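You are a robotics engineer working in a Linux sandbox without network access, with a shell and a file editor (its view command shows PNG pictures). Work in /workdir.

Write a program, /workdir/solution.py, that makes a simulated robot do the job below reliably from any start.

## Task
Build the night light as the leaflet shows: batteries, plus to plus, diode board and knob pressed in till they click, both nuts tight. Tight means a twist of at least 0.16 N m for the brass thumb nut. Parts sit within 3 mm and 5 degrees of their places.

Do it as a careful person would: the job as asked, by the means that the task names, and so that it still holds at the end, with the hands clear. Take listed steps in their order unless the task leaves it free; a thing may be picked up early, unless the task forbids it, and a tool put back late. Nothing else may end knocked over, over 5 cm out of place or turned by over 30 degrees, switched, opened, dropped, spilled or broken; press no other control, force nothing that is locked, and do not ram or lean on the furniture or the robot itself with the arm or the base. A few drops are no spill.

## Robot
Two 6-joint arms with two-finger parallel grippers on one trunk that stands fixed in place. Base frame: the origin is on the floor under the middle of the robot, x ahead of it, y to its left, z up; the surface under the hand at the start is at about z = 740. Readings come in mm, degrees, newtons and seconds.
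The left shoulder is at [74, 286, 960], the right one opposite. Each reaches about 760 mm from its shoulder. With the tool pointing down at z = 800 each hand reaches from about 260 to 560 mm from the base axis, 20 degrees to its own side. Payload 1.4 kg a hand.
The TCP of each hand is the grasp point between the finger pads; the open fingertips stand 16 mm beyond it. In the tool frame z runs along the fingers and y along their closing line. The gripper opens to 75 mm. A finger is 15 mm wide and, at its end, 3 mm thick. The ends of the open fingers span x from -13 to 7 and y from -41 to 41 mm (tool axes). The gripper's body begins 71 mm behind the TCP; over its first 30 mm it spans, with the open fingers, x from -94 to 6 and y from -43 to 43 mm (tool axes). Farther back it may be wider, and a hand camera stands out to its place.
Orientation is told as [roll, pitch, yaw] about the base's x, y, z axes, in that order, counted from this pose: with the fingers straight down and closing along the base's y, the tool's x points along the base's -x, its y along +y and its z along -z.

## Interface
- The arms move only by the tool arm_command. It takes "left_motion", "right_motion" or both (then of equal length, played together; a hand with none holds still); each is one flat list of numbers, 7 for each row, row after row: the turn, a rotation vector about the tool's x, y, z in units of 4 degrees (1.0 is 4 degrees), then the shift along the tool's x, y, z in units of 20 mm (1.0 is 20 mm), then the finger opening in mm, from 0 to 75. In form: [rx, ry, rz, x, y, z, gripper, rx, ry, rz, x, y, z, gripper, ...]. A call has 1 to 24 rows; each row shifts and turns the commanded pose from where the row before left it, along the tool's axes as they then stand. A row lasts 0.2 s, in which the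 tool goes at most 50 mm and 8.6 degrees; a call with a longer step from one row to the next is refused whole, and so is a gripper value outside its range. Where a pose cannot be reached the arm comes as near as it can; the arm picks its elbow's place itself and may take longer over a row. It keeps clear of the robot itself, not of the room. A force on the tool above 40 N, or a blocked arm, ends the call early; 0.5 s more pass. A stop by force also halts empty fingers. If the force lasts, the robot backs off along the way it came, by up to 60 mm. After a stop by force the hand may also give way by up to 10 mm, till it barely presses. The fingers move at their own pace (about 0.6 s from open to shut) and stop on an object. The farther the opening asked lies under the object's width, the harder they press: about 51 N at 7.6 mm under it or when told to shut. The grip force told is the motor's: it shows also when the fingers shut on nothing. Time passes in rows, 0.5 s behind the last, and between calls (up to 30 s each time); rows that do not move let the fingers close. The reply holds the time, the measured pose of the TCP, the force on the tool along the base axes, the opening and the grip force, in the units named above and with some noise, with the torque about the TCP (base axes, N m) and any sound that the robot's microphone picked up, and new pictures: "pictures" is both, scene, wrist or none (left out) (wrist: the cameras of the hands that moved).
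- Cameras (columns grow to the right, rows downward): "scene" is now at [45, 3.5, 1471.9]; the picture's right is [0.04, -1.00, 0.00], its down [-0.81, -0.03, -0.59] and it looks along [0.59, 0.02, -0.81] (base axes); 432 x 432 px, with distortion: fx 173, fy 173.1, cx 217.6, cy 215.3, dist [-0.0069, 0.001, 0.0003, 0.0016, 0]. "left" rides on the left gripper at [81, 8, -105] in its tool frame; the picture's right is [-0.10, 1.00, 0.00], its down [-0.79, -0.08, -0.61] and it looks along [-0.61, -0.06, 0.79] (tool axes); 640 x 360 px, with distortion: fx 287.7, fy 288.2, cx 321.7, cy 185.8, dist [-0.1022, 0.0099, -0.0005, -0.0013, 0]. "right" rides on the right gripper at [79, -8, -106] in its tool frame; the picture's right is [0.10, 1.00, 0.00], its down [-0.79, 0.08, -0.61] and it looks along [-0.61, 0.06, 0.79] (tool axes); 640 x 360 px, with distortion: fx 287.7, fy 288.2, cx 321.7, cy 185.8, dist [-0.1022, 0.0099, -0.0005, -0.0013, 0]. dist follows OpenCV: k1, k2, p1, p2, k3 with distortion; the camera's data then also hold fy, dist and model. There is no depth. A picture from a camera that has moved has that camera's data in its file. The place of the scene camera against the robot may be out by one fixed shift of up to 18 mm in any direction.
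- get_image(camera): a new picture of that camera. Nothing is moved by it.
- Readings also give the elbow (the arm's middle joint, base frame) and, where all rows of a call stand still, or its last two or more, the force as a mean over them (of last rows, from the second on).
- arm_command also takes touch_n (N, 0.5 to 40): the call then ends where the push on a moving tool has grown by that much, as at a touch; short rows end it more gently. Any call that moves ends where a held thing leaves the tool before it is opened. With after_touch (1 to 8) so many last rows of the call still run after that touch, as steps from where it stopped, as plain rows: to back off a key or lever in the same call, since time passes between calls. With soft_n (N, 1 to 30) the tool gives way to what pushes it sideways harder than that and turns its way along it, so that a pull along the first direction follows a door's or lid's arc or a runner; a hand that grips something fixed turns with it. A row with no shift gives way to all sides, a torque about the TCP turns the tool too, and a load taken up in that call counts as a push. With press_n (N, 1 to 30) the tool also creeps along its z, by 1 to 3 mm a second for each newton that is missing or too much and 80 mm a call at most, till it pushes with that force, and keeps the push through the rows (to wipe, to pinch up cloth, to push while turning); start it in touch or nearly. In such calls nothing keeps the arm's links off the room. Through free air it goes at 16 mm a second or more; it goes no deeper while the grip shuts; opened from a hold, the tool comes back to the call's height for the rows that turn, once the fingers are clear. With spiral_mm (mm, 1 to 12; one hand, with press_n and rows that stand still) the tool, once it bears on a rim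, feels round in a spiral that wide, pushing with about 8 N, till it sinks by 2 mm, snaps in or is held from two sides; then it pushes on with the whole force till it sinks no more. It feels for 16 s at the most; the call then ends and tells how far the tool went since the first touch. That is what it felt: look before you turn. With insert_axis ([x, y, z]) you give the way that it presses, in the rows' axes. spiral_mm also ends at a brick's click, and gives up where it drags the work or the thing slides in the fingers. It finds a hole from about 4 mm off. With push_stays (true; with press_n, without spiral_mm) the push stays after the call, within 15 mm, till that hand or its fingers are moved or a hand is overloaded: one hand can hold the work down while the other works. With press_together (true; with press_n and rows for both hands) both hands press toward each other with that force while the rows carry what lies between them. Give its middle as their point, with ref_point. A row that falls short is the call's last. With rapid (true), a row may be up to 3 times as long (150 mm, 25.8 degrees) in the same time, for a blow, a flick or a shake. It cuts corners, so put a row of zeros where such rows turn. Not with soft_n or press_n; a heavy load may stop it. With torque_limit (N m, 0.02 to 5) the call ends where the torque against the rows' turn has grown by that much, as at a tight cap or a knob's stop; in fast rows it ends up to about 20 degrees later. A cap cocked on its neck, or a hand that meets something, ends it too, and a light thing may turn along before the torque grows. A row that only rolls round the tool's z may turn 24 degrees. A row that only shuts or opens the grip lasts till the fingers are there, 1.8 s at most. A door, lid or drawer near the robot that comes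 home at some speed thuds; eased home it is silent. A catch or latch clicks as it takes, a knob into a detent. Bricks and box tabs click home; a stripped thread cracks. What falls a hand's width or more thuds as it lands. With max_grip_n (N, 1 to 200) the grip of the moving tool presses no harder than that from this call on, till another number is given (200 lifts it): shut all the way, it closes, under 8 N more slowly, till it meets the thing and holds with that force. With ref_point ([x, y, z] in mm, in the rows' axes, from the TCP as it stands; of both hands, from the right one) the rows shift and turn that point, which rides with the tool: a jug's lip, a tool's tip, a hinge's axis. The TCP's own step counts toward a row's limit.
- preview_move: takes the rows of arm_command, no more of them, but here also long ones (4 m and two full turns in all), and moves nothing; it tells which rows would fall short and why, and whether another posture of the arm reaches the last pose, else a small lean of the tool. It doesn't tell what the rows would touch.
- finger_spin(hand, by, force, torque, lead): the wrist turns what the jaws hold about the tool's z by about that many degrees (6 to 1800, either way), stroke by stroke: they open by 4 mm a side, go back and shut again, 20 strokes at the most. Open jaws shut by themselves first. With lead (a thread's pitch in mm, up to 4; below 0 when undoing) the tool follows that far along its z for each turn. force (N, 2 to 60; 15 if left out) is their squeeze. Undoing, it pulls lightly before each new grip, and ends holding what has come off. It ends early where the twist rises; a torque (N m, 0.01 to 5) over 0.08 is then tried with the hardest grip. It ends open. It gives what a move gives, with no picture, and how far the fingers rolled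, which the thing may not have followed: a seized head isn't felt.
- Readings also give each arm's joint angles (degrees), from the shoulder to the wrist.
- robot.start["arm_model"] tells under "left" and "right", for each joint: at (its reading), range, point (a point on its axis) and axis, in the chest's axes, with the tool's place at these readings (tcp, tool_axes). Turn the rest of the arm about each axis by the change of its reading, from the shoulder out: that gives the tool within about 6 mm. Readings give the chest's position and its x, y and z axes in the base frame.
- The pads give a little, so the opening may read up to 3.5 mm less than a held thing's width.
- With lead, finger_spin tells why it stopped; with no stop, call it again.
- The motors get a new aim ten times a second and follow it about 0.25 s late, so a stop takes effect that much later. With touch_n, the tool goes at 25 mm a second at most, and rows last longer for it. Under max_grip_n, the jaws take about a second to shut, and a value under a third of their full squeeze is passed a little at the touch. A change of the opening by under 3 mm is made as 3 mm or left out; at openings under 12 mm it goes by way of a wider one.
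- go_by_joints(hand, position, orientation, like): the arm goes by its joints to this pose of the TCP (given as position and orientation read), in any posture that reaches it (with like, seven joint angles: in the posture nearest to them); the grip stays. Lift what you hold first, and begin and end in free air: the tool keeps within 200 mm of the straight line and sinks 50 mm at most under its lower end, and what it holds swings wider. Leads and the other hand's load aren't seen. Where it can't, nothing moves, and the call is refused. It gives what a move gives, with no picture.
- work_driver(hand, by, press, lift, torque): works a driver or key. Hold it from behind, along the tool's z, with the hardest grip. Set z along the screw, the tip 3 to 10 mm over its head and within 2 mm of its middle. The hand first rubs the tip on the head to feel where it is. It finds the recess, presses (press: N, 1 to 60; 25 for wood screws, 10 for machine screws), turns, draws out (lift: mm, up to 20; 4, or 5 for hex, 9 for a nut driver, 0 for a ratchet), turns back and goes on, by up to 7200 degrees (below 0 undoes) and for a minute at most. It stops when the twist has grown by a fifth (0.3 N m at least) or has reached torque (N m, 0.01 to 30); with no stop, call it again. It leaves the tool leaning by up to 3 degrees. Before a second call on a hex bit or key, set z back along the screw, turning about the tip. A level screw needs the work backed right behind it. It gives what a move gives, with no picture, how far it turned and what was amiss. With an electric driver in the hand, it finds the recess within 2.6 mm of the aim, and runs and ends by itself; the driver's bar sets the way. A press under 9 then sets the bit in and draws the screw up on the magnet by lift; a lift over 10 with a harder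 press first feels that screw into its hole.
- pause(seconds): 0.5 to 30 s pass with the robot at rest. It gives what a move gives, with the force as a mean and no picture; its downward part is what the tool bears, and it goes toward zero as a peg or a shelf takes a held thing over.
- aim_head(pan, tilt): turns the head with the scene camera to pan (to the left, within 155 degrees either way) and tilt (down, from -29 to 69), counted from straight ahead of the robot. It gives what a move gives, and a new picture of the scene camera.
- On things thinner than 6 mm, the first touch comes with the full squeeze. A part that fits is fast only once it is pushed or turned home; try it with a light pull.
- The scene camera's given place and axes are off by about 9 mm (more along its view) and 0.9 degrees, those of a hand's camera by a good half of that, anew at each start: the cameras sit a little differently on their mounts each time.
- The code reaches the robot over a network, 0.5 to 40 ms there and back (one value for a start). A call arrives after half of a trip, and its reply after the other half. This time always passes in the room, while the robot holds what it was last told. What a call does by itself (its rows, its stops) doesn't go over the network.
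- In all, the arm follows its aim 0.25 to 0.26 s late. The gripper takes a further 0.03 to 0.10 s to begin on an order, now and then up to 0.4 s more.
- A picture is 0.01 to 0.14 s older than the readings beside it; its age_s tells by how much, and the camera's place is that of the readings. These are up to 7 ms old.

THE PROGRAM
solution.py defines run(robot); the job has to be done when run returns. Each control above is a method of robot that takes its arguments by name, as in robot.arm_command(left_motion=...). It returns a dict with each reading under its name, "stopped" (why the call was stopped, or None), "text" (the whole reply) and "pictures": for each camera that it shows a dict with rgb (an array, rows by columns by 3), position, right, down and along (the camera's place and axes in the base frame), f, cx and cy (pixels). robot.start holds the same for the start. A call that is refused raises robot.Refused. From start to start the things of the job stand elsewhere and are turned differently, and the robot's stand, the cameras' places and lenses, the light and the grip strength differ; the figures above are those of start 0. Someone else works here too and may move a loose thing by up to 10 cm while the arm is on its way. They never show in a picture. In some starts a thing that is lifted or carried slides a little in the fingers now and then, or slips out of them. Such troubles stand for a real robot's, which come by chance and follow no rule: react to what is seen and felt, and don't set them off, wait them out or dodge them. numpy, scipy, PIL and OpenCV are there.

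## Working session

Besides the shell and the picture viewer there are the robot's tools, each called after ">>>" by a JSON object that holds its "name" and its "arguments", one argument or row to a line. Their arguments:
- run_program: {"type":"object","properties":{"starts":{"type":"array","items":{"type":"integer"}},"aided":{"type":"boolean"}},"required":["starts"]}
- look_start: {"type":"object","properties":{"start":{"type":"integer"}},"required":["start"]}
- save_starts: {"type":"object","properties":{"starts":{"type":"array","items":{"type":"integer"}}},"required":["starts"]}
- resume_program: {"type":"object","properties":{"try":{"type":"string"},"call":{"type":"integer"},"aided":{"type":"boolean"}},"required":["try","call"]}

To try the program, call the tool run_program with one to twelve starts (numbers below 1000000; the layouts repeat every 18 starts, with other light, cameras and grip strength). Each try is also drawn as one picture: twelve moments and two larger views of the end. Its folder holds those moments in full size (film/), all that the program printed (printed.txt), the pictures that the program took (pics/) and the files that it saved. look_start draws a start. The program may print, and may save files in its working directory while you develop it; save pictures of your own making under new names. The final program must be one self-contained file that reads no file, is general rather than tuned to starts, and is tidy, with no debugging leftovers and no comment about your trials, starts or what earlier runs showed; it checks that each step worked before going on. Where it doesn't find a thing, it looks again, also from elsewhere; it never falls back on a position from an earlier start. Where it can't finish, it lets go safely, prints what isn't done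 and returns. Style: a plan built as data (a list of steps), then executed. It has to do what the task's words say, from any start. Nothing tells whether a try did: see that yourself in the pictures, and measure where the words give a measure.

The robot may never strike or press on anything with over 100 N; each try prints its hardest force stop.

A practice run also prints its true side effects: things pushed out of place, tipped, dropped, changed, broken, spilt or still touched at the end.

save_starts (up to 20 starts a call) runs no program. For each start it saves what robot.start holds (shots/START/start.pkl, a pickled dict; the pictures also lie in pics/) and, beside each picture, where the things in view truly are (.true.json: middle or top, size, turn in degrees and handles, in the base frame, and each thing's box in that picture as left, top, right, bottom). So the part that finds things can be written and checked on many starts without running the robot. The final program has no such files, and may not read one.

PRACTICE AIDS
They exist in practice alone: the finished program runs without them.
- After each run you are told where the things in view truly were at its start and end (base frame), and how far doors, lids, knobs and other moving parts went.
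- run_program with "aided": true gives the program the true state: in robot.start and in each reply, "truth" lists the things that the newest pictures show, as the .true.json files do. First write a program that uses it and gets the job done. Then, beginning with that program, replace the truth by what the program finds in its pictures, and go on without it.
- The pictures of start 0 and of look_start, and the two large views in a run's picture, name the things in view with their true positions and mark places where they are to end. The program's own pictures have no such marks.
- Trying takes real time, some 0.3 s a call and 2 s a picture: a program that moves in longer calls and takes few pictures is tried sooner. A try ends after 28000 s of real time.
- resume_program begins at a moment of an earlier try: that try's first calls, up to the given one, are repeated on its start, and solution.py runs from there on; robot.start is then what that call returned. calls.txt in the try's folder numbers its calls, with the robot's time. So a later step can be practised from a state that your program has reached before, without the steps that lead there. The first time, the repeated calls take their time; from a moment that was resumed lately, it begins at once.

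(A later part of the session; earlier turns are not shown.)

```bash
cd /workdir && cat tools/build.sh && cat src/z_debug.py && wc -l src/*
```

```text
#!/bin/bash
# build.sh dev|final
cd /workdir
if [ "$1" = final ]; then cat src/m[1-9]*.py | grep -v '# dbg$' > solution.py; else cat src/m[1-9]*.py src/z_debug.py > solution.py; fi
python3 -m py_compile solution.py && wc -l solution.py


# ---- development only
import pickle as _pickle, traceback as _tb, re as _re, sys as _sys
np.set_printoptions(precision=2, suppress=True, linewidth=200)
CALLS = [0]
_notes = open('notes.txt', 'w')
def note(*a): print(*a, file=_notes, flush=True)
_FULL = {'base': 'night light base', 'white frame': 'white acrylic frame', 'top plate': 'slotted top plate', 'knob': 'dimmer knob', 'battery': 'blue battery', 'nut': 'brass thumb nut', 'orange pane': 'orange acrylic pane', 'green pane': 'green acrylic pane', 'blue pane': 'blue acrylic pane'}
def truth(b, a, part):
    if not b.robot.truth: return ''
    if not a.reply.get('pictures'): a.play([a.command], picture=True)
    T = b.robot.truth
    c = [t for t in T if t['name'] == _FULL.get(part.name, part.name)]; B = b.robot.true_base
    if not c or B is None: return ''
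    t = min(c, key=lambda t: np.linalg.norm(np.array(t['centre']) - part.position))
    return f"TRUE {moved(inverse(at(*B['centre'][:2], 743, B['yaw'])), t['centre'])} yaw {wrapped(t['yaw'] - B['yaw'])} tilt {t['tilt']} base {B['centre']} {B['yaw']}"
def sounds(a): return [l for l in a.reply['text'].split('\n') if not _re.match(r'(left|right|time|chest|head)', l)]
SNAPS = {}
def snapshot(b, left):
    who = [None, *b.arms, *b.things]; ix = lambda x: [i for i, w in enumerate(who) if w is x][0]
    arms = [{k: (ix(v) if k == 'load' else v and dict(vars(v)) if k == 'grasp' else {a: c for a, c in v.items() if a != 'pictures'} if k == 'reply' else v) for k, v in vars(a).items() if k not in ('robot', 'belief')} for a in b.arms]
    SNAPS[b.robot.n] = _pickle.dumps(dict(P=b.belief.P, arms=arms, left=left, table=b.table, fitted=[ix(t) for t in b.fitted], homes={ix(t): T for t, T in getattr(b, 'homes', {}).items()},
        stage=STAGES.index(b.base.kind), things=[(ix(t.holder), t.local, t.known) for t in b.things]))
def restore(robot, start, blob):
    S = _pickle.loads(blob); own, robot.start = robot.start, start; b = Bench(robot); robot.start = own; who = [None, *b.arms, *b.things]
    b.belief.P[:] = S['P']; b.table = S['table']; b.fitted = {who[i] for i in S['fitted']}; b.homes = {who[i]: T for i, T in S['homes'].items()}; b.base.kind = STAGES[S['stage']]
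    for a, d in zip(b.arms, S['arms']):
        vars(a).update(d); a.load = who[d['load']]
        if d['grasp']: a.grasp = Grasp.__new__(Grasp); vars(a.grasp).update(d['grasp'])
    for t, (h, T, k) in zip(b.things, S['things']): t.holder, t.local, t.known = who[h], T, k
    for t in b.all_of(*PANES):
        if t.holder is None and t.known: t.put(t.pose, IN_SLOT, b.board)
    if b.table: b.measure_table()
    return b, S['left']
def unpack(r): return dict(r, pictures={k: dict(p, rgb=cv2.imdecode(np.frombuffer(p['rgb'], np.uint8), 1)) for k, p in r['pictures'].items()})
class Recorder:
    def __init__(s, robot):
        s._r, s.start, s.Refused, s.log, s.truth, s.n, s.first, s.true_base = robot, robot.start, robot.Refused, [], [], 0, 0, None
        s._note('start', {}, robot.start)
    def _note(s, name, kw, r):
        c = {k: v for k, v in r.items() if k != 'pictures'}
        c['pictures'] = {k: dict(p, rgb=cv2.imencode('.png', p['rgb'], [cv2.IMWRITE_PNG_COMPRESSION, 1])[1].tobytes()) for k, p in (r.get('pictures') or {}).items()}
        s.log.append((name, kw, c)); s.n = CALLS[0] = len(s.log) - 1
        if r.get('truth'):
            s.truth = r['truth']; s.true_base = ([t for t in s.truth if t['name'] == 'night light base'] or [s.true_base])[0]
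    def __getattr__(s, name):
        def call(**kw):
            try: r = getattr(s._r, name)(**kw)
            except s.Refused as e:
                s.log.append((name, kw, str(e))); s.n += 1; raise
            s._note(name, kw, r)
            if r.get('time_s', 0) > CAP: raise RuntimeError('time cap')
            return r
        return call
import time as _time
_run = run
RESUME, START, CAP = None, [None], 1900
def resumed(rec):
    path, call, count = RESUME
    START[0], snaps = _pickle.load(open(path, 'rb'))
    bench, left = restore(rec, unpack(START[0]), snaps[call]); steps = list(PLAN)[-left:]
    while steps and count and execute(bench, steps): steps.pop(0); count -= 1
    snapshot(bench, len(steps))
    if count: withdraw(bench)
def run(robot):
    rec = Recorder(robot)
    try: resumed(rec) if RESUME else _run(rec)
    except Exception: note(_tb.format_exc()); print('EXC', _tb.format_exc()[-300:])
    finally: note('cpu', _time.process_time()); _pickle.dump(rec.log, open('log.pkl', 'wb')); _pickle.dump((START[0] or rec.log[0][2], SNAPS), open('snaps.pkl', 'wb'))
   207 src/m1_geometry.py
   153 src/m2_shapes.py
   156 src/m3_parts.py
   463 src/m4_belief.py
   157 src/m5_arm.py
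   320 src/m6_planner.py
   233 src/m7_search.py
   418 src/m8_job.py
   498 src/m9_plan.py
    70 src/z_debug.py
  2675 total
```

```bash
cd /workdir && cat src/m9_plan.py
```

```text
# ----------------------------------------------------------------- seating

THREAD, TIGHT = 6.5, 0.22
SEATED = (0.4, 0.4, 0.4, 0.4, 0.3, 0.3)
AIMS = np.array([(0, 0), (0, 0), (1, 0), (-1, 0), (0, 1), (0, -1), (2, 0), (-2, 0), (0, 0)])


class Seat:
    """Where a part belongs on the base.

    It may be turned by any of the turns. It meets its guides at the given points of its own, drop
    millimetres above its place, and canted so that one end leads. It is on them once it has sunk by
    the catch, no more than play aside. It has to be in line when it has sunk by snug. After a miss
    the aim is shifted by strides along and across the base.
    """

    def __init__(self, place, turns, drop, guides, catch=3.0, play=4.0, strides=(0.8, 0.7), cant=0.0, snug=0.0):
        self.places, self.guides = np.array([place @ rz(turn) for turn in turns]), np.array(guides, float)
        self.drop, self.catch, self.play, self.aims, self.snug = drop, catch, play, AIMS * strides, snug
        self.entries = [at(-way * cant / 5, 0, drop + self.guides[-1, 0] * cant * RAD) @ ry(way * cant) for way in (1, -1)]


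class Landing:
    """Brings the part in a hand down to one of the places of its seat."""

    def __init__(self, bench, arm, seat, place):
        self.bench, self.arm, self.part, self.seat, self.place = bench, arm, arm.load, seat, place
        self.entry = max(seat.entries, key=lambda entry: arm.room(bench.tool_for(arm, self.goal @ entry), 50, STEADY_ELBOW))

    @property
    def goal(self):
        return self.bench.base.pose @ self.place

    @property
    def height(self):
        return self.bench.offset(self.part, self.place)[2]

    @property
    def gap(self):
        """How far the part is above the tops of its guides."""
        return self.height - self.entry[2, 3]

    @property
    def centred(self):
        return np.linalg.norm(self.bench.offset(self.part, self.place)[:2]) < self.seat.play

    @property
    def lever(self):
        """How far the part sinks for each degree of the shoulder."""
        return RAD * (np.linalg.norm((self.part.position - shoulder(self.arm.sign))[:2]) - 20)

    def guides(self):
        return moved(self.part.pose, self.seat.guides)

    def misses(self):
        return self.guides() - moved(self.goal, self.seat.guides)

    def targets(self, aim=(0, 0)):
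        return moved(self.bench.base.pose @ at(*aim, -self.seat.snug) @ self.place @ self.entry, self.seat.guides)

    def look(self):
        """Looks again after the part has borne on the base."""
        self.bench.base.loosen(ON_TABLE * 0.3)
        self.arm.strain(0.15)
        self.bench.look_at_base(self.arm)

    def land(self, finish):
        """Sets the part onto its guides, aiming anew till finish has got it home from there."""
        bench, arm = self.bench, self.arm
        bench.travel(arm, bench.tool_for(arm, self.goal @ self.entry, 18), picture=True)
        bench.look_at_base(arm)
        arm.heard, failures, drifts = "", 0, [np.zeros(2)]
        for count, aim in enumerate(self.seat.aims):
            if count % 3 == 1 and self.part.kind not in LAYERS:
                bench.look_from_side(arm)
            aim = aim - np.sum(drifts, 0) / max(count, 1)
            self.hover(aim)
            self.sink()
            drifts.append(np.clip(((self.guides() - self.targets(aim)).mean(0) @ bench.base.pose[:3, :3])[:2], -1, 1))
            note("    landed", aim, bench.offset(self.part, self.place), self.gap, truth(bench, arm, self.part))  # dbg
            if "snap" in arm.heard or self.gap < -self.seat.catch and self.centred:
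                if finish():
                    return
                failures += 1
            self.rise()
            if failures == 3:
                break
            arm.anchor()
        raise Trouble(f"the {self.part.name} does not find its way into its place")

    def hover(self, aim):
        """Holds the part where the shoulder alone would swing it onto its guides, or by the aim beside them."""
        bench, arm, joints, snug = self.bench, self.arm, (1, 3, 4, 5), self.seat.snug
        targets = functools.partial(self.targets, aim)
        for count in range(4):
            for _ in range(3):
                level = np.ptp((self.guides() - targets())[:, 2]) < 4
                if level and 2.5 < self.gap < 8 and arm.correction(self.guides(), targets(), joints)[1] < 3.5:
                    break
                touching = arm.reaching(bench.tool_for(arm, self.goal @ self.entry, -snug))
                arm.glide(arm.chain(touching - SHOULDER * (5 + snug) / self.lever)[0], step=5)
            bench.look_at_base(arm)
            if not bench.steer(arm, self.guides, targets, joints, 0.5 if count else 0.3, 5):
                break
        note("    hover", bench.offset(self.part, self.place), self.gap, arm.motors.round(), arm.droop)  # dbg

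    def sink(self):
        """Lets the shoulder down till the part bears on something, and works it in if it has not sunk."""
        arm, catch = self.arm, self.seat.catch
        lead = arm.friction[1] + (self.gap + max(catch, 1) + 3) / self.lever
        arm.play([arm.resting() + SHOULDER * lead * share for share in (0.6, 0.75, 0.9, 1, 1)])
        for _ in range(4):
            note("    sunk", self.bench.offset(self.part, self.place), self.gap, arm.reply[arm.side + "_ft_force"])  # dbg
            if self.gap < -max(catch + 0.5, 0) or arm.force[2] > 2.2:
                break
            arm.play([arm.command + SHOULDER * 0.35] * 2)
        for count in range(3):
            if self.gap < -catch - 0.5 or count and self.gap > -min(2.5, catch / 2):
                break
            self.rub(3, 3.0 if self.part.kind in PANES else 2.4)
            note("    rubbed", self.bench.offset(self.part, self.place), self.gap, arm.reply[arm.side + "_ft_force"])  # dbg
        self.look()

    def rise(self):
        """Draws the part off its guides. Canted, it would jam on them and take the base along, so it is levelled first."""
        arm, levels = self.arm, self.misses()[:, 2]
        if np.ptp(levels) > 10:
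            arm.glide(self.bench.tool_for(arm, self.goal, levels.max()), step=4, learn=False)
            note("    levelled", self.misses().ravel(), arm.reply[arm.side + "_ft_force"])  # dbg
        arm.glide(shifted(arm.pose, UP * max(9, 8 - self.gap)), step=5, learn=False)
        note("    risen", arm.reply[arm.side + "_ft_force"])  # dbg

    def rub(self, force, size):
        """Bears down and works the wrist round in a spiral, out to size times its friction."""
        arm, angles = self.arm, np.arange(15) * np.pi / 3
        middle = arm.resting() + arm.bearing(arm.joints, self.guides().mean(0), -UP * force) + arm.friction * SHOULDER
        ways = np.c_[np.zeros((15, 3)), np.cos(angles), np.sin(angles), np.cos(1.5 * angles)]
        arm.play([middle, *(middle + arm.friction * ways * np.linspace(1.3, size, 15)[:, None]), middle, middle])

    def lower(self):
        """Slides the part down its guides. Tells whether it has got to its place."""
        bench, arm = self.bench, self.arm
        for count in range(5):
            if self.height < 1.5:
                break
            if count > 2:
                self.rub(6, 2)
            else:
                arm.glide(bench.tool_for(arm, self.goal, max(self.height - 22, -3)), step=4, learn=False)
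            note("    lowered", bench.offset(self.part, self.place), arm.reply[arm.side + "_ft_force"])  # dbg
        self.look()
        misses = self.misses()
        note("    down", misses.ravel())  # dbg
        return (abs(misses) < (4.5, 4.5, 9)).all() and misses[:, 2].mean() < 4.5

    def press(self):
        """Bears down on the part with growing force. Tells whether it has clicked."""
        arm = self.arm
        for force in (4, 8, 12, 17, 22, 27, 31):
            push = arm.bearing(arm.joints, self.goal[:3, 3], -UP * force)
            end = arm.resting() + push + arm.friction * np.clip(push / 1.5, -1, 1) * SHOULDER
            with contextlib.suppress(Trouble):
                arm.play([*np.linspace(arm.command, end, 4)[1:], end])
            note("    press", force, arm.reply[arm.side + "_ft_force"], arm.pose[:3, 3], sounds(arm))  # dbg
            if "snap" in arm.heard or arm.reply["stopped"] or np.linalg.norm(arm.force) > 34:
                break
        arm.play(np.linspace(arm.command, arm.resting(), 3)[1:])
        arm.strain(0.25)
        self.bench.base.loosen(ON_TABLE * 0.7)
        return "snap" in arm.heard

    def leave(self, gap=4.0):
        """Lets go of the seated part and looks at it."""
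        bench, arm, part = self.bench, self.arm, self.part
        bench.fitted.add(part)
        bench.base.kind = GROWTH.get(part.kind, bench.base.kind)
        bench.let_go(arm, self.goal, SEATED, bench.base, gap)
        part.known = part.kind not in GROWTH
        bench.base.loosen(ON_TABLE * 0.5)
        if self.seated(arm) or part.kind not in PANES:
            return
        # Seen edge on, a pane may deceive.
        part.put(self.goal, SEATED, bench.base)
        arm, T, opening = bench.flank_view(part)
        bench.travel(arm, T, grip=opening, picture=True)
        if not self.seated(arm):
            bench.fitted.remove(part)
            raise Trouble(f"the {part.name} does not stand in its slot")

    def seated(self, arm):
        """Looks at the base and at the part on it. Tells whether that is seen in its place."""
        bench, part = self.bench, self.part
        bench.look_at_base(arm)
        seen = part.known and bench.view(arm).track(part, (4, 2, 6, 5, 8, 3), self.goal)
        note("  left", bench.offset(part, self.place), tilt_of(part.local), truth(bench, arm, part))  # dbg
        return seen and self.height < 3 and tilt_of(part.local) < 5


class Spindle:
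    """One hand's strokes about a post. A nut goes down as the yaw falls."""

    def __init__(self, bench, arm, nut, seat):
        self.bench, self.arm, self.nut, self.place = bench, arm, nut, seat.places[0]
        (self.start,), (self.span,) = sweeps(arm, self.axis[None], bench.others(nut))

    @property
    def axis(self):
        return self.bench.base.pose @ self.place

    @property
    def height(self):
        return self.bench.offset(self.nut, self.place)[2]

    @property
    def yaw(self):
        middle = self.start - self.span / 2
        return middle + wrapped(yaw_of(inverse(self.axis) @ self.arm.pose @ DOWN) - middle)

    def mount(self, height):
        """Takes the nut to be on its post, at a height over its place."""
        self.nut.put(shifted(self.axis, UP * height), np.full(6, 0.01), self.bench.base)

    def swing(self, goal, height, force, step, **options):
        """Turns the hand about the post, bearing down with a force."""
        arm, yaws = self.arm, np.linspace(self.yaw, goal, int(abs(goal - self.yaw) / step) + 2)[1:]
        tools = nut_tool(self.axis, yaws, height)
        if arm.load:
            tools = tools @ pose(moved(inverse(nut_tool(np.eye(4), 0)), (0, 0, 0)) - self.nut.local[:3, 3])
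        path = arm.reaching(tools)
        arm.follow(path, np.array([arm.bearing(q, self.axis[:3, 3], -UP * force) for q in path]), False, rapid=True, **options)

    def takes_thread(self, landing):
        """Gives the held nut a first stroke, a look and a light pull. Tells whether it stays on."""
        arm = self.arm
        self.swing(self.start - self.span, THREAD - 0.5, 2.5, 12, picture=True)
        landing.look()
        centred, before = landing.centred, arm.pose[2, 3]
        note("    turned", self.bench.offset(self.nut, self.place), self.span, truth(self.bench, arm, self.nut))  # dbg
        arm.play([arm.resting() + arm.bearing(arm.joints, self.axis[:3, 3], UP * 3.5) - arm.friction * SHOULDER] * 3)
        note("    pull", arm.pose[2, 3] - before)  # dbg
        if centred and arm.pose[2, 3] - before < 3:
            return True
        self.swing(self.start, THREAD + 10, 0, 12)
        return False

    def stroke(self, torque):
        """Goes back with open fingers, grips the nut and turns it. Tells whether the torque was reached."""
        bench, arm, height = self.bench, self.arm, self.height
        level = max(height - 3, 0)
        arm.play([arm.resting()] * 2, grip=42)
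        arm.anchor()
        self.swing(self.start, level, 0, 22, picture=True)
        bench.base.loosen(ON_TABLE * 0.4)
        bench.look_at_base(arm)
        for _ in range(2):
            tool = nut_tool(self.axis, self.yaw, level)
            if (abs(tool - arm.pose)[:3, 3] > (4, 4, 3)).any():
                note("    level", (arm.pose - tool)[:3, 3])  # dbg
                arm.glide(tool, learn=False)
        arm.shut(200)
        if abs(arm.opening - 23) > 3:
            arm.set_grip(42, picture=True)
            raise Trouble("the fingers have missed the nut", None if bench.view(arm).track(self.nut, (1, 1, 2, 0, 0, 0)) else self.nut)
        before = self.yaw
        try:
            self.swing(self.start - self.span, level - 0.3, 1, 16 if height > 1 else 10, torque_limit=torque)
        except Trouble:
            if "torque" not in (arm.reply["stopped"] or ""):
                raise
        self.mount(height - (before - self.yaw) / 360)
        note(f"    stroke {before - self.yaw:.0f} h {height:.1f} {bool(arm.reply['stopped'])}", to_twist(inverse(self.axis) @ arm.pose @ DOWN)[:3], arm.reply[arm.side + "_ft_force"], arm.reply[arm.side + "_torque"], arm.opening, arm.reply[arm.side + "_grip_force"], sounds(arm))  # dbg
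        return bool(arm.reply["stopped"])


# ------------------------------------------------------------------- steps

MOVING_COST = 9.0


def fetch(bench, part, seat):
    """Takes a part in a grip that serves its seat. Gives the landing that is to follow."""
    def goals():
        return bench.base.pose @ seat.places
    if part.holder in bench.arms:
        arm = part.holder
        costs = reach_costs(arm, goals(), [arm.grasp], True, seat.drop + 18, True)[:, 0]
        if arm.grasp.exact and np.isfinite(costs.min()):
            return Landing(bench, arm, seat, seat.places[costs.argmin()])
        bench.put_aside(arm)
    move = bench.carry(part, goals, seat.drop + 18)
    return Landing(bench, move.arm, seat, seat.places[abs(goals() - move.goal).sum((1, 2)).argmin()])


def stack(bench, part, seat):
    """Lowers a part over its posts or into its slot."""
    landing = fetch(bench, part, seat)
    landing.land(landing.lower)
    landing.leave()


def click_in(bench, part, seat):
    """Presses a part into its place till it clicks."""
    landing = fetch(bench, part, seat)
    landing.land(landing.press)
    landing.leave(2 if part.kind is BATTERY else 4)


def start_nut(bench, nut, seat):
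    """Sets a nut onto its post and turns it into the thread."""
    landing = fetch(bench, nut, seat)
    spindle = Spindle(bench, landing.arm, nut, seat)
    landing.place = spindle.place @ rz(yaw_of(inverse(spindle.axis) @ nut_tool(spindle.axis, spindle.start) @ nut.local))
    landing.land(lambda: spindle.takes_thread(landing))
    spindle.mount(THREAD)
    landing.arm.load = None
    return spindle


def return_to_nut(bench, nut, seat):
    """Brings open fingers round a nut that is on its post already."""
    spindle = max((Spindle(bench, arm, nut, seat) for arm in bench.arms), key=lambda spindle: spindle.span)
    arm, height = spindle.arm, np.clip(spindle.height, 0, THREAD)
    if spindle.span < 60:
        raise Trouble("no arm can turn the nut")
    spindle.mount(height)
    bench.travel(arm, nut_tool(spindle.axis, spindle.start, height + 25), grip=42, picture=True)
    bench.look_at_base(arm)
    arm.glide(nut_tool(spindle.axis, spindle.start, height), step=6)
    return spindle


def screw_on(bench, nut, seat):
    """Turns a nut down its post till two strokes in a row have met the torque."""
    on_post = nut.holder not in bench.arms and np.linalg.norm(bench.offset(nut, seat.places[0])[:2]) < 8
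    spindle = (return_to_nut if on_post else start_nut)(bench, nut, seat)
    arm, stops = spindle.arm, 0
    while stops < 2:
        if spindle.height < -4:
            raise Trouble("the nut does not get tight")
        stops = stops + 1 if spindle.stroke(TIGHT if spindle.height > -1.5 else 0.18) else 0
    arm.set_grip(42)
    if spindle.height > 3:
        raise Trouble("the nut jams on its way", nut)
    spindle.mount(0)
    bench.fitted.add(nut)
    arm.glide(shifted(arm.pose, UP * 26), step=7, learn=False, picture=True)
    bench.look_at_base(arm)
    note("  left", truth(bench, arm, nut))  # dbg


def choose_station(bench, steps):
    """The move of the base that serves the steps ahead best, or None if it is as good where it stands."""
    stations = np.r_[bench.base.pose[None], bench.spots(bench.base)]
    standing = [pane for pane in bench.all_of(*PANES) if pane.known]
    cramped = np.maximum(30 - clearance(stations, np.array([(x, 0, 70, 75) for x in (-POST_X, 0, POST_X)]), standing, False), 0) / 15
    ahead = 0
    for step in reversed(steps):
        part = step.part(bench)
        if part.known and part in bench.loose():
            planner, places = bench.planner(part), step.seat.places[:1 if part.kind is NUT else None:3 if part.kind is KNOB else 1]
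            costs = np.min([planner.estimate(stations @ place, step.seat.drop + 18) for place in places], 0)
            here = ahead + np.minimum(costs, 60) + cramped
            note(f"    station {part.name} now {costs[0]:.1f} best {costs.min():.1f}")  # dbg
            ahead = here if step is steps[0] or step.kind in PANES[1:] else np.minimum(here, here.min() + MOVING_COST + 4)
    mover = bench.planner(bench.base)
    costs = mover.taking[:, None] + MOVING_COST + ahead[:, None]
    few = (costs + mover.reach(stations, exact=True)).min((0, 2)).argsort()[:12]
    move = mover.move(costs[:, few] + mover.placing(stations[few], 28), stations[few], True)
    note(f"  station {len(stations)} {to_twist(move.goal)} {ahead[0]:.1f} {move.cost:.1f}")  # dbg
    return move if move.cost < ahead[0] else None


def bring_base_within_reach(bench, steps):
    """Moves the base if that pays, unless the next part is in a hand or lies on it."""
    laden = heights(steps[0].part(bench).position[None], [bench.base])[0] > TABLE_Z
    move = None if laden or any(arm.load for arm in bench.arms) else choose_station(bench, steps)
    if move:
        note(f"  base: {move.arm.side} cost {move.grasp.cost:.1f} final True")  # dbg
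        bench.take(bench.base, move)
        bench.lay_down(move.arm, move.goal)
        bench.tried[bench.base].pop()


# -------------------------------------------------------------------- plan

class Step(NamedTuple):
    text: str
    action: Callable
    kind: Kind
    number: int
    seat: Seat

    def part(self, bench):
        return bench.all_of(self.kind)[self.number]


def seat_of_battery(y):
    return Seat(at(CLIP_X, y, CLIP_FLOOR + 7), (0,), 10.3, [(-25, 0, -7), (25, 0, -7)], 1)


def seat_of_layer(count, turns, top=POST_TOP):
    level, above_posts = DECK + count * LAYER, top - POST_TOP
    return Seat(at(z=level), turns, top - level, [(-POST_X, 0, 0), (POST_X, 0, 0)], above_posts + 3, snug=above_posts)


def seat_of_nut(x):
    return Seat(at(x, 0, DECK + 3 * LAYER), range(0, 360, 30), POST_TOP - DECK - 3 * LAYER, [(0, 0, 0)], -2, 1.8)


def seat_of_pane(y):
    return Seat(at(SLOT_X, y, DECK + 3 * LAYER - 18), (0,), 18, [(-39, 0, 0), (39, 0, 0)], 7.5, strides=(1.5, 0.6), cant=4)


PLAN = [
    Step("first battery, plus to plus", click_in, BATTERY, 0, seat_of_battery(CLIP_Y)),
    Step("second battery, plus to plus", click_in, BATTERY, 1, seat_of_battery(-CLIP_Y)),
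    Step("diode board", click_in, DIODE, 0, Seat(at(SLOT_X, 0, DECK), (0, 180), 8.5, [(-35, 0, 0), (35, 0, 0)], 1.5)),
    Step("walnut frame", stack, WALNUT_FRAME, 0, seat_of_layer(0, (0, 180))),
    Step("white frame", stack, WHITE_FRAME, 0, seat_of_layer(1, (0, 180))),
    Step("top plate", stack, TOP, 0, seat_of_layer(2, (0,), SHAFT_TOP)),
    Step("first nut", screw_on, NUT, 0, seat_of_nut(POST_X)),
    Step("second nut", screw_on, NUT, 1, seat_of_nut(-POST_X)),
    Step("knob", click_in, KNOB, 0, Seat(at(SHAFT_X, 0, 45.5), range(0, 360, 30), 9.5, [(0, 0, 0)])),
    Step("orange pane", stack, ORANGE_PANE, 0, seat_of_pane(-SLOT_PITCH)),
    Step("green pane", stack, GREEN_PANE, 0, seat_of_pane(0)),
    Step("blue pane", stack, BLUE_PANE, 0, seat_of_pane(SLOT_PITCH)),
]
TRIES, TIME_LIMIT = 9, 3000


def recover(bench, trouble, thorough):
    """Gets the hands clear after a mishap, and finds again what may have moved."""
    for arm in bench.arms:
        bench.free(arm)
    lost = getattr(trouble, "lost", None)
    if lost:
        lost.forget()
    for arm in bench.arms:
        if arm.load and arm.load.kind not in PANES and (lost is not bench.base or thorough):
            bench.locate([bench.base])
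            bench.put_aside(arm)
    if thorough:
        for thing in bench.loose():
            thing.forget()
        bench.locate(bench.loose())


def execute(bench, steps):
    """Does the first of the steps, trying anew after mishaps. Tells whether it is done."""
    step, trouble, missing = steps[0], None, False
    part = step.part(bench)
    for count in range(TRIES):
        if count and max(arm.reply["time_s"] for arm in bench.arms) > TIME_LIMIT:
            break
        try:
            note(f"== {step.text} try {count} call {bench.robot.n} t {max(arm.reply['time_s'] for arm in bench.arms):.0f}")  # dbg
            snapshot(bench, len(steps))  # dbg
            if trouble:
                recover(bench, trouble, thorough=missing or count % 3 == 0)
            if part in bench.fitted:
                return True
            if bench.table is None:
                bench.locate(bench.loose())
            bench.locate([bench.base, bench.board, part])
            missed_before, missing = missing, not (bench.base.known and part.known)
            if missing and missed_before:
                break
            if missing:
                raise Trouble(f"the {part.name if bench.base.known else 'base'} is nowhere to be seen")
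            bench.measure_table()
            if step.kind not in PANES[1:]:
                bring_base_within_reach(bench, steps)
            step.action(bench, part, step.seat)
            return True
        except (Trouble, bench.robot.Refused) as mishap:
            trouble = mishap
            print(f"{step.text}: {trouble}")
            note(f"TROUBLE call {bench.robot.n}: {trouble}")  # dbg
    return part in bench.fitted


def withdraw(bench):
    """Lays down whatever is still held and takes the hands away."""
    for arm in bench.arms:
        for action in (bench.free, bench.put_aside, bench.park):
            with contextlib.suppress(Trouble, bench.robot.Refused):
                if arm.load if action == bench.put_aside else not arm.parked:
                    action(arm)


def run(robot):
    bench, steps = Bench(robot), list(PLAN)
    while steps and execute(bench, steps):
        steps.pop(0)
    withdraw(bench)
    print("Not done: " + "; ".join(step.text for step in steps) if steps else "The night light is built.")
```

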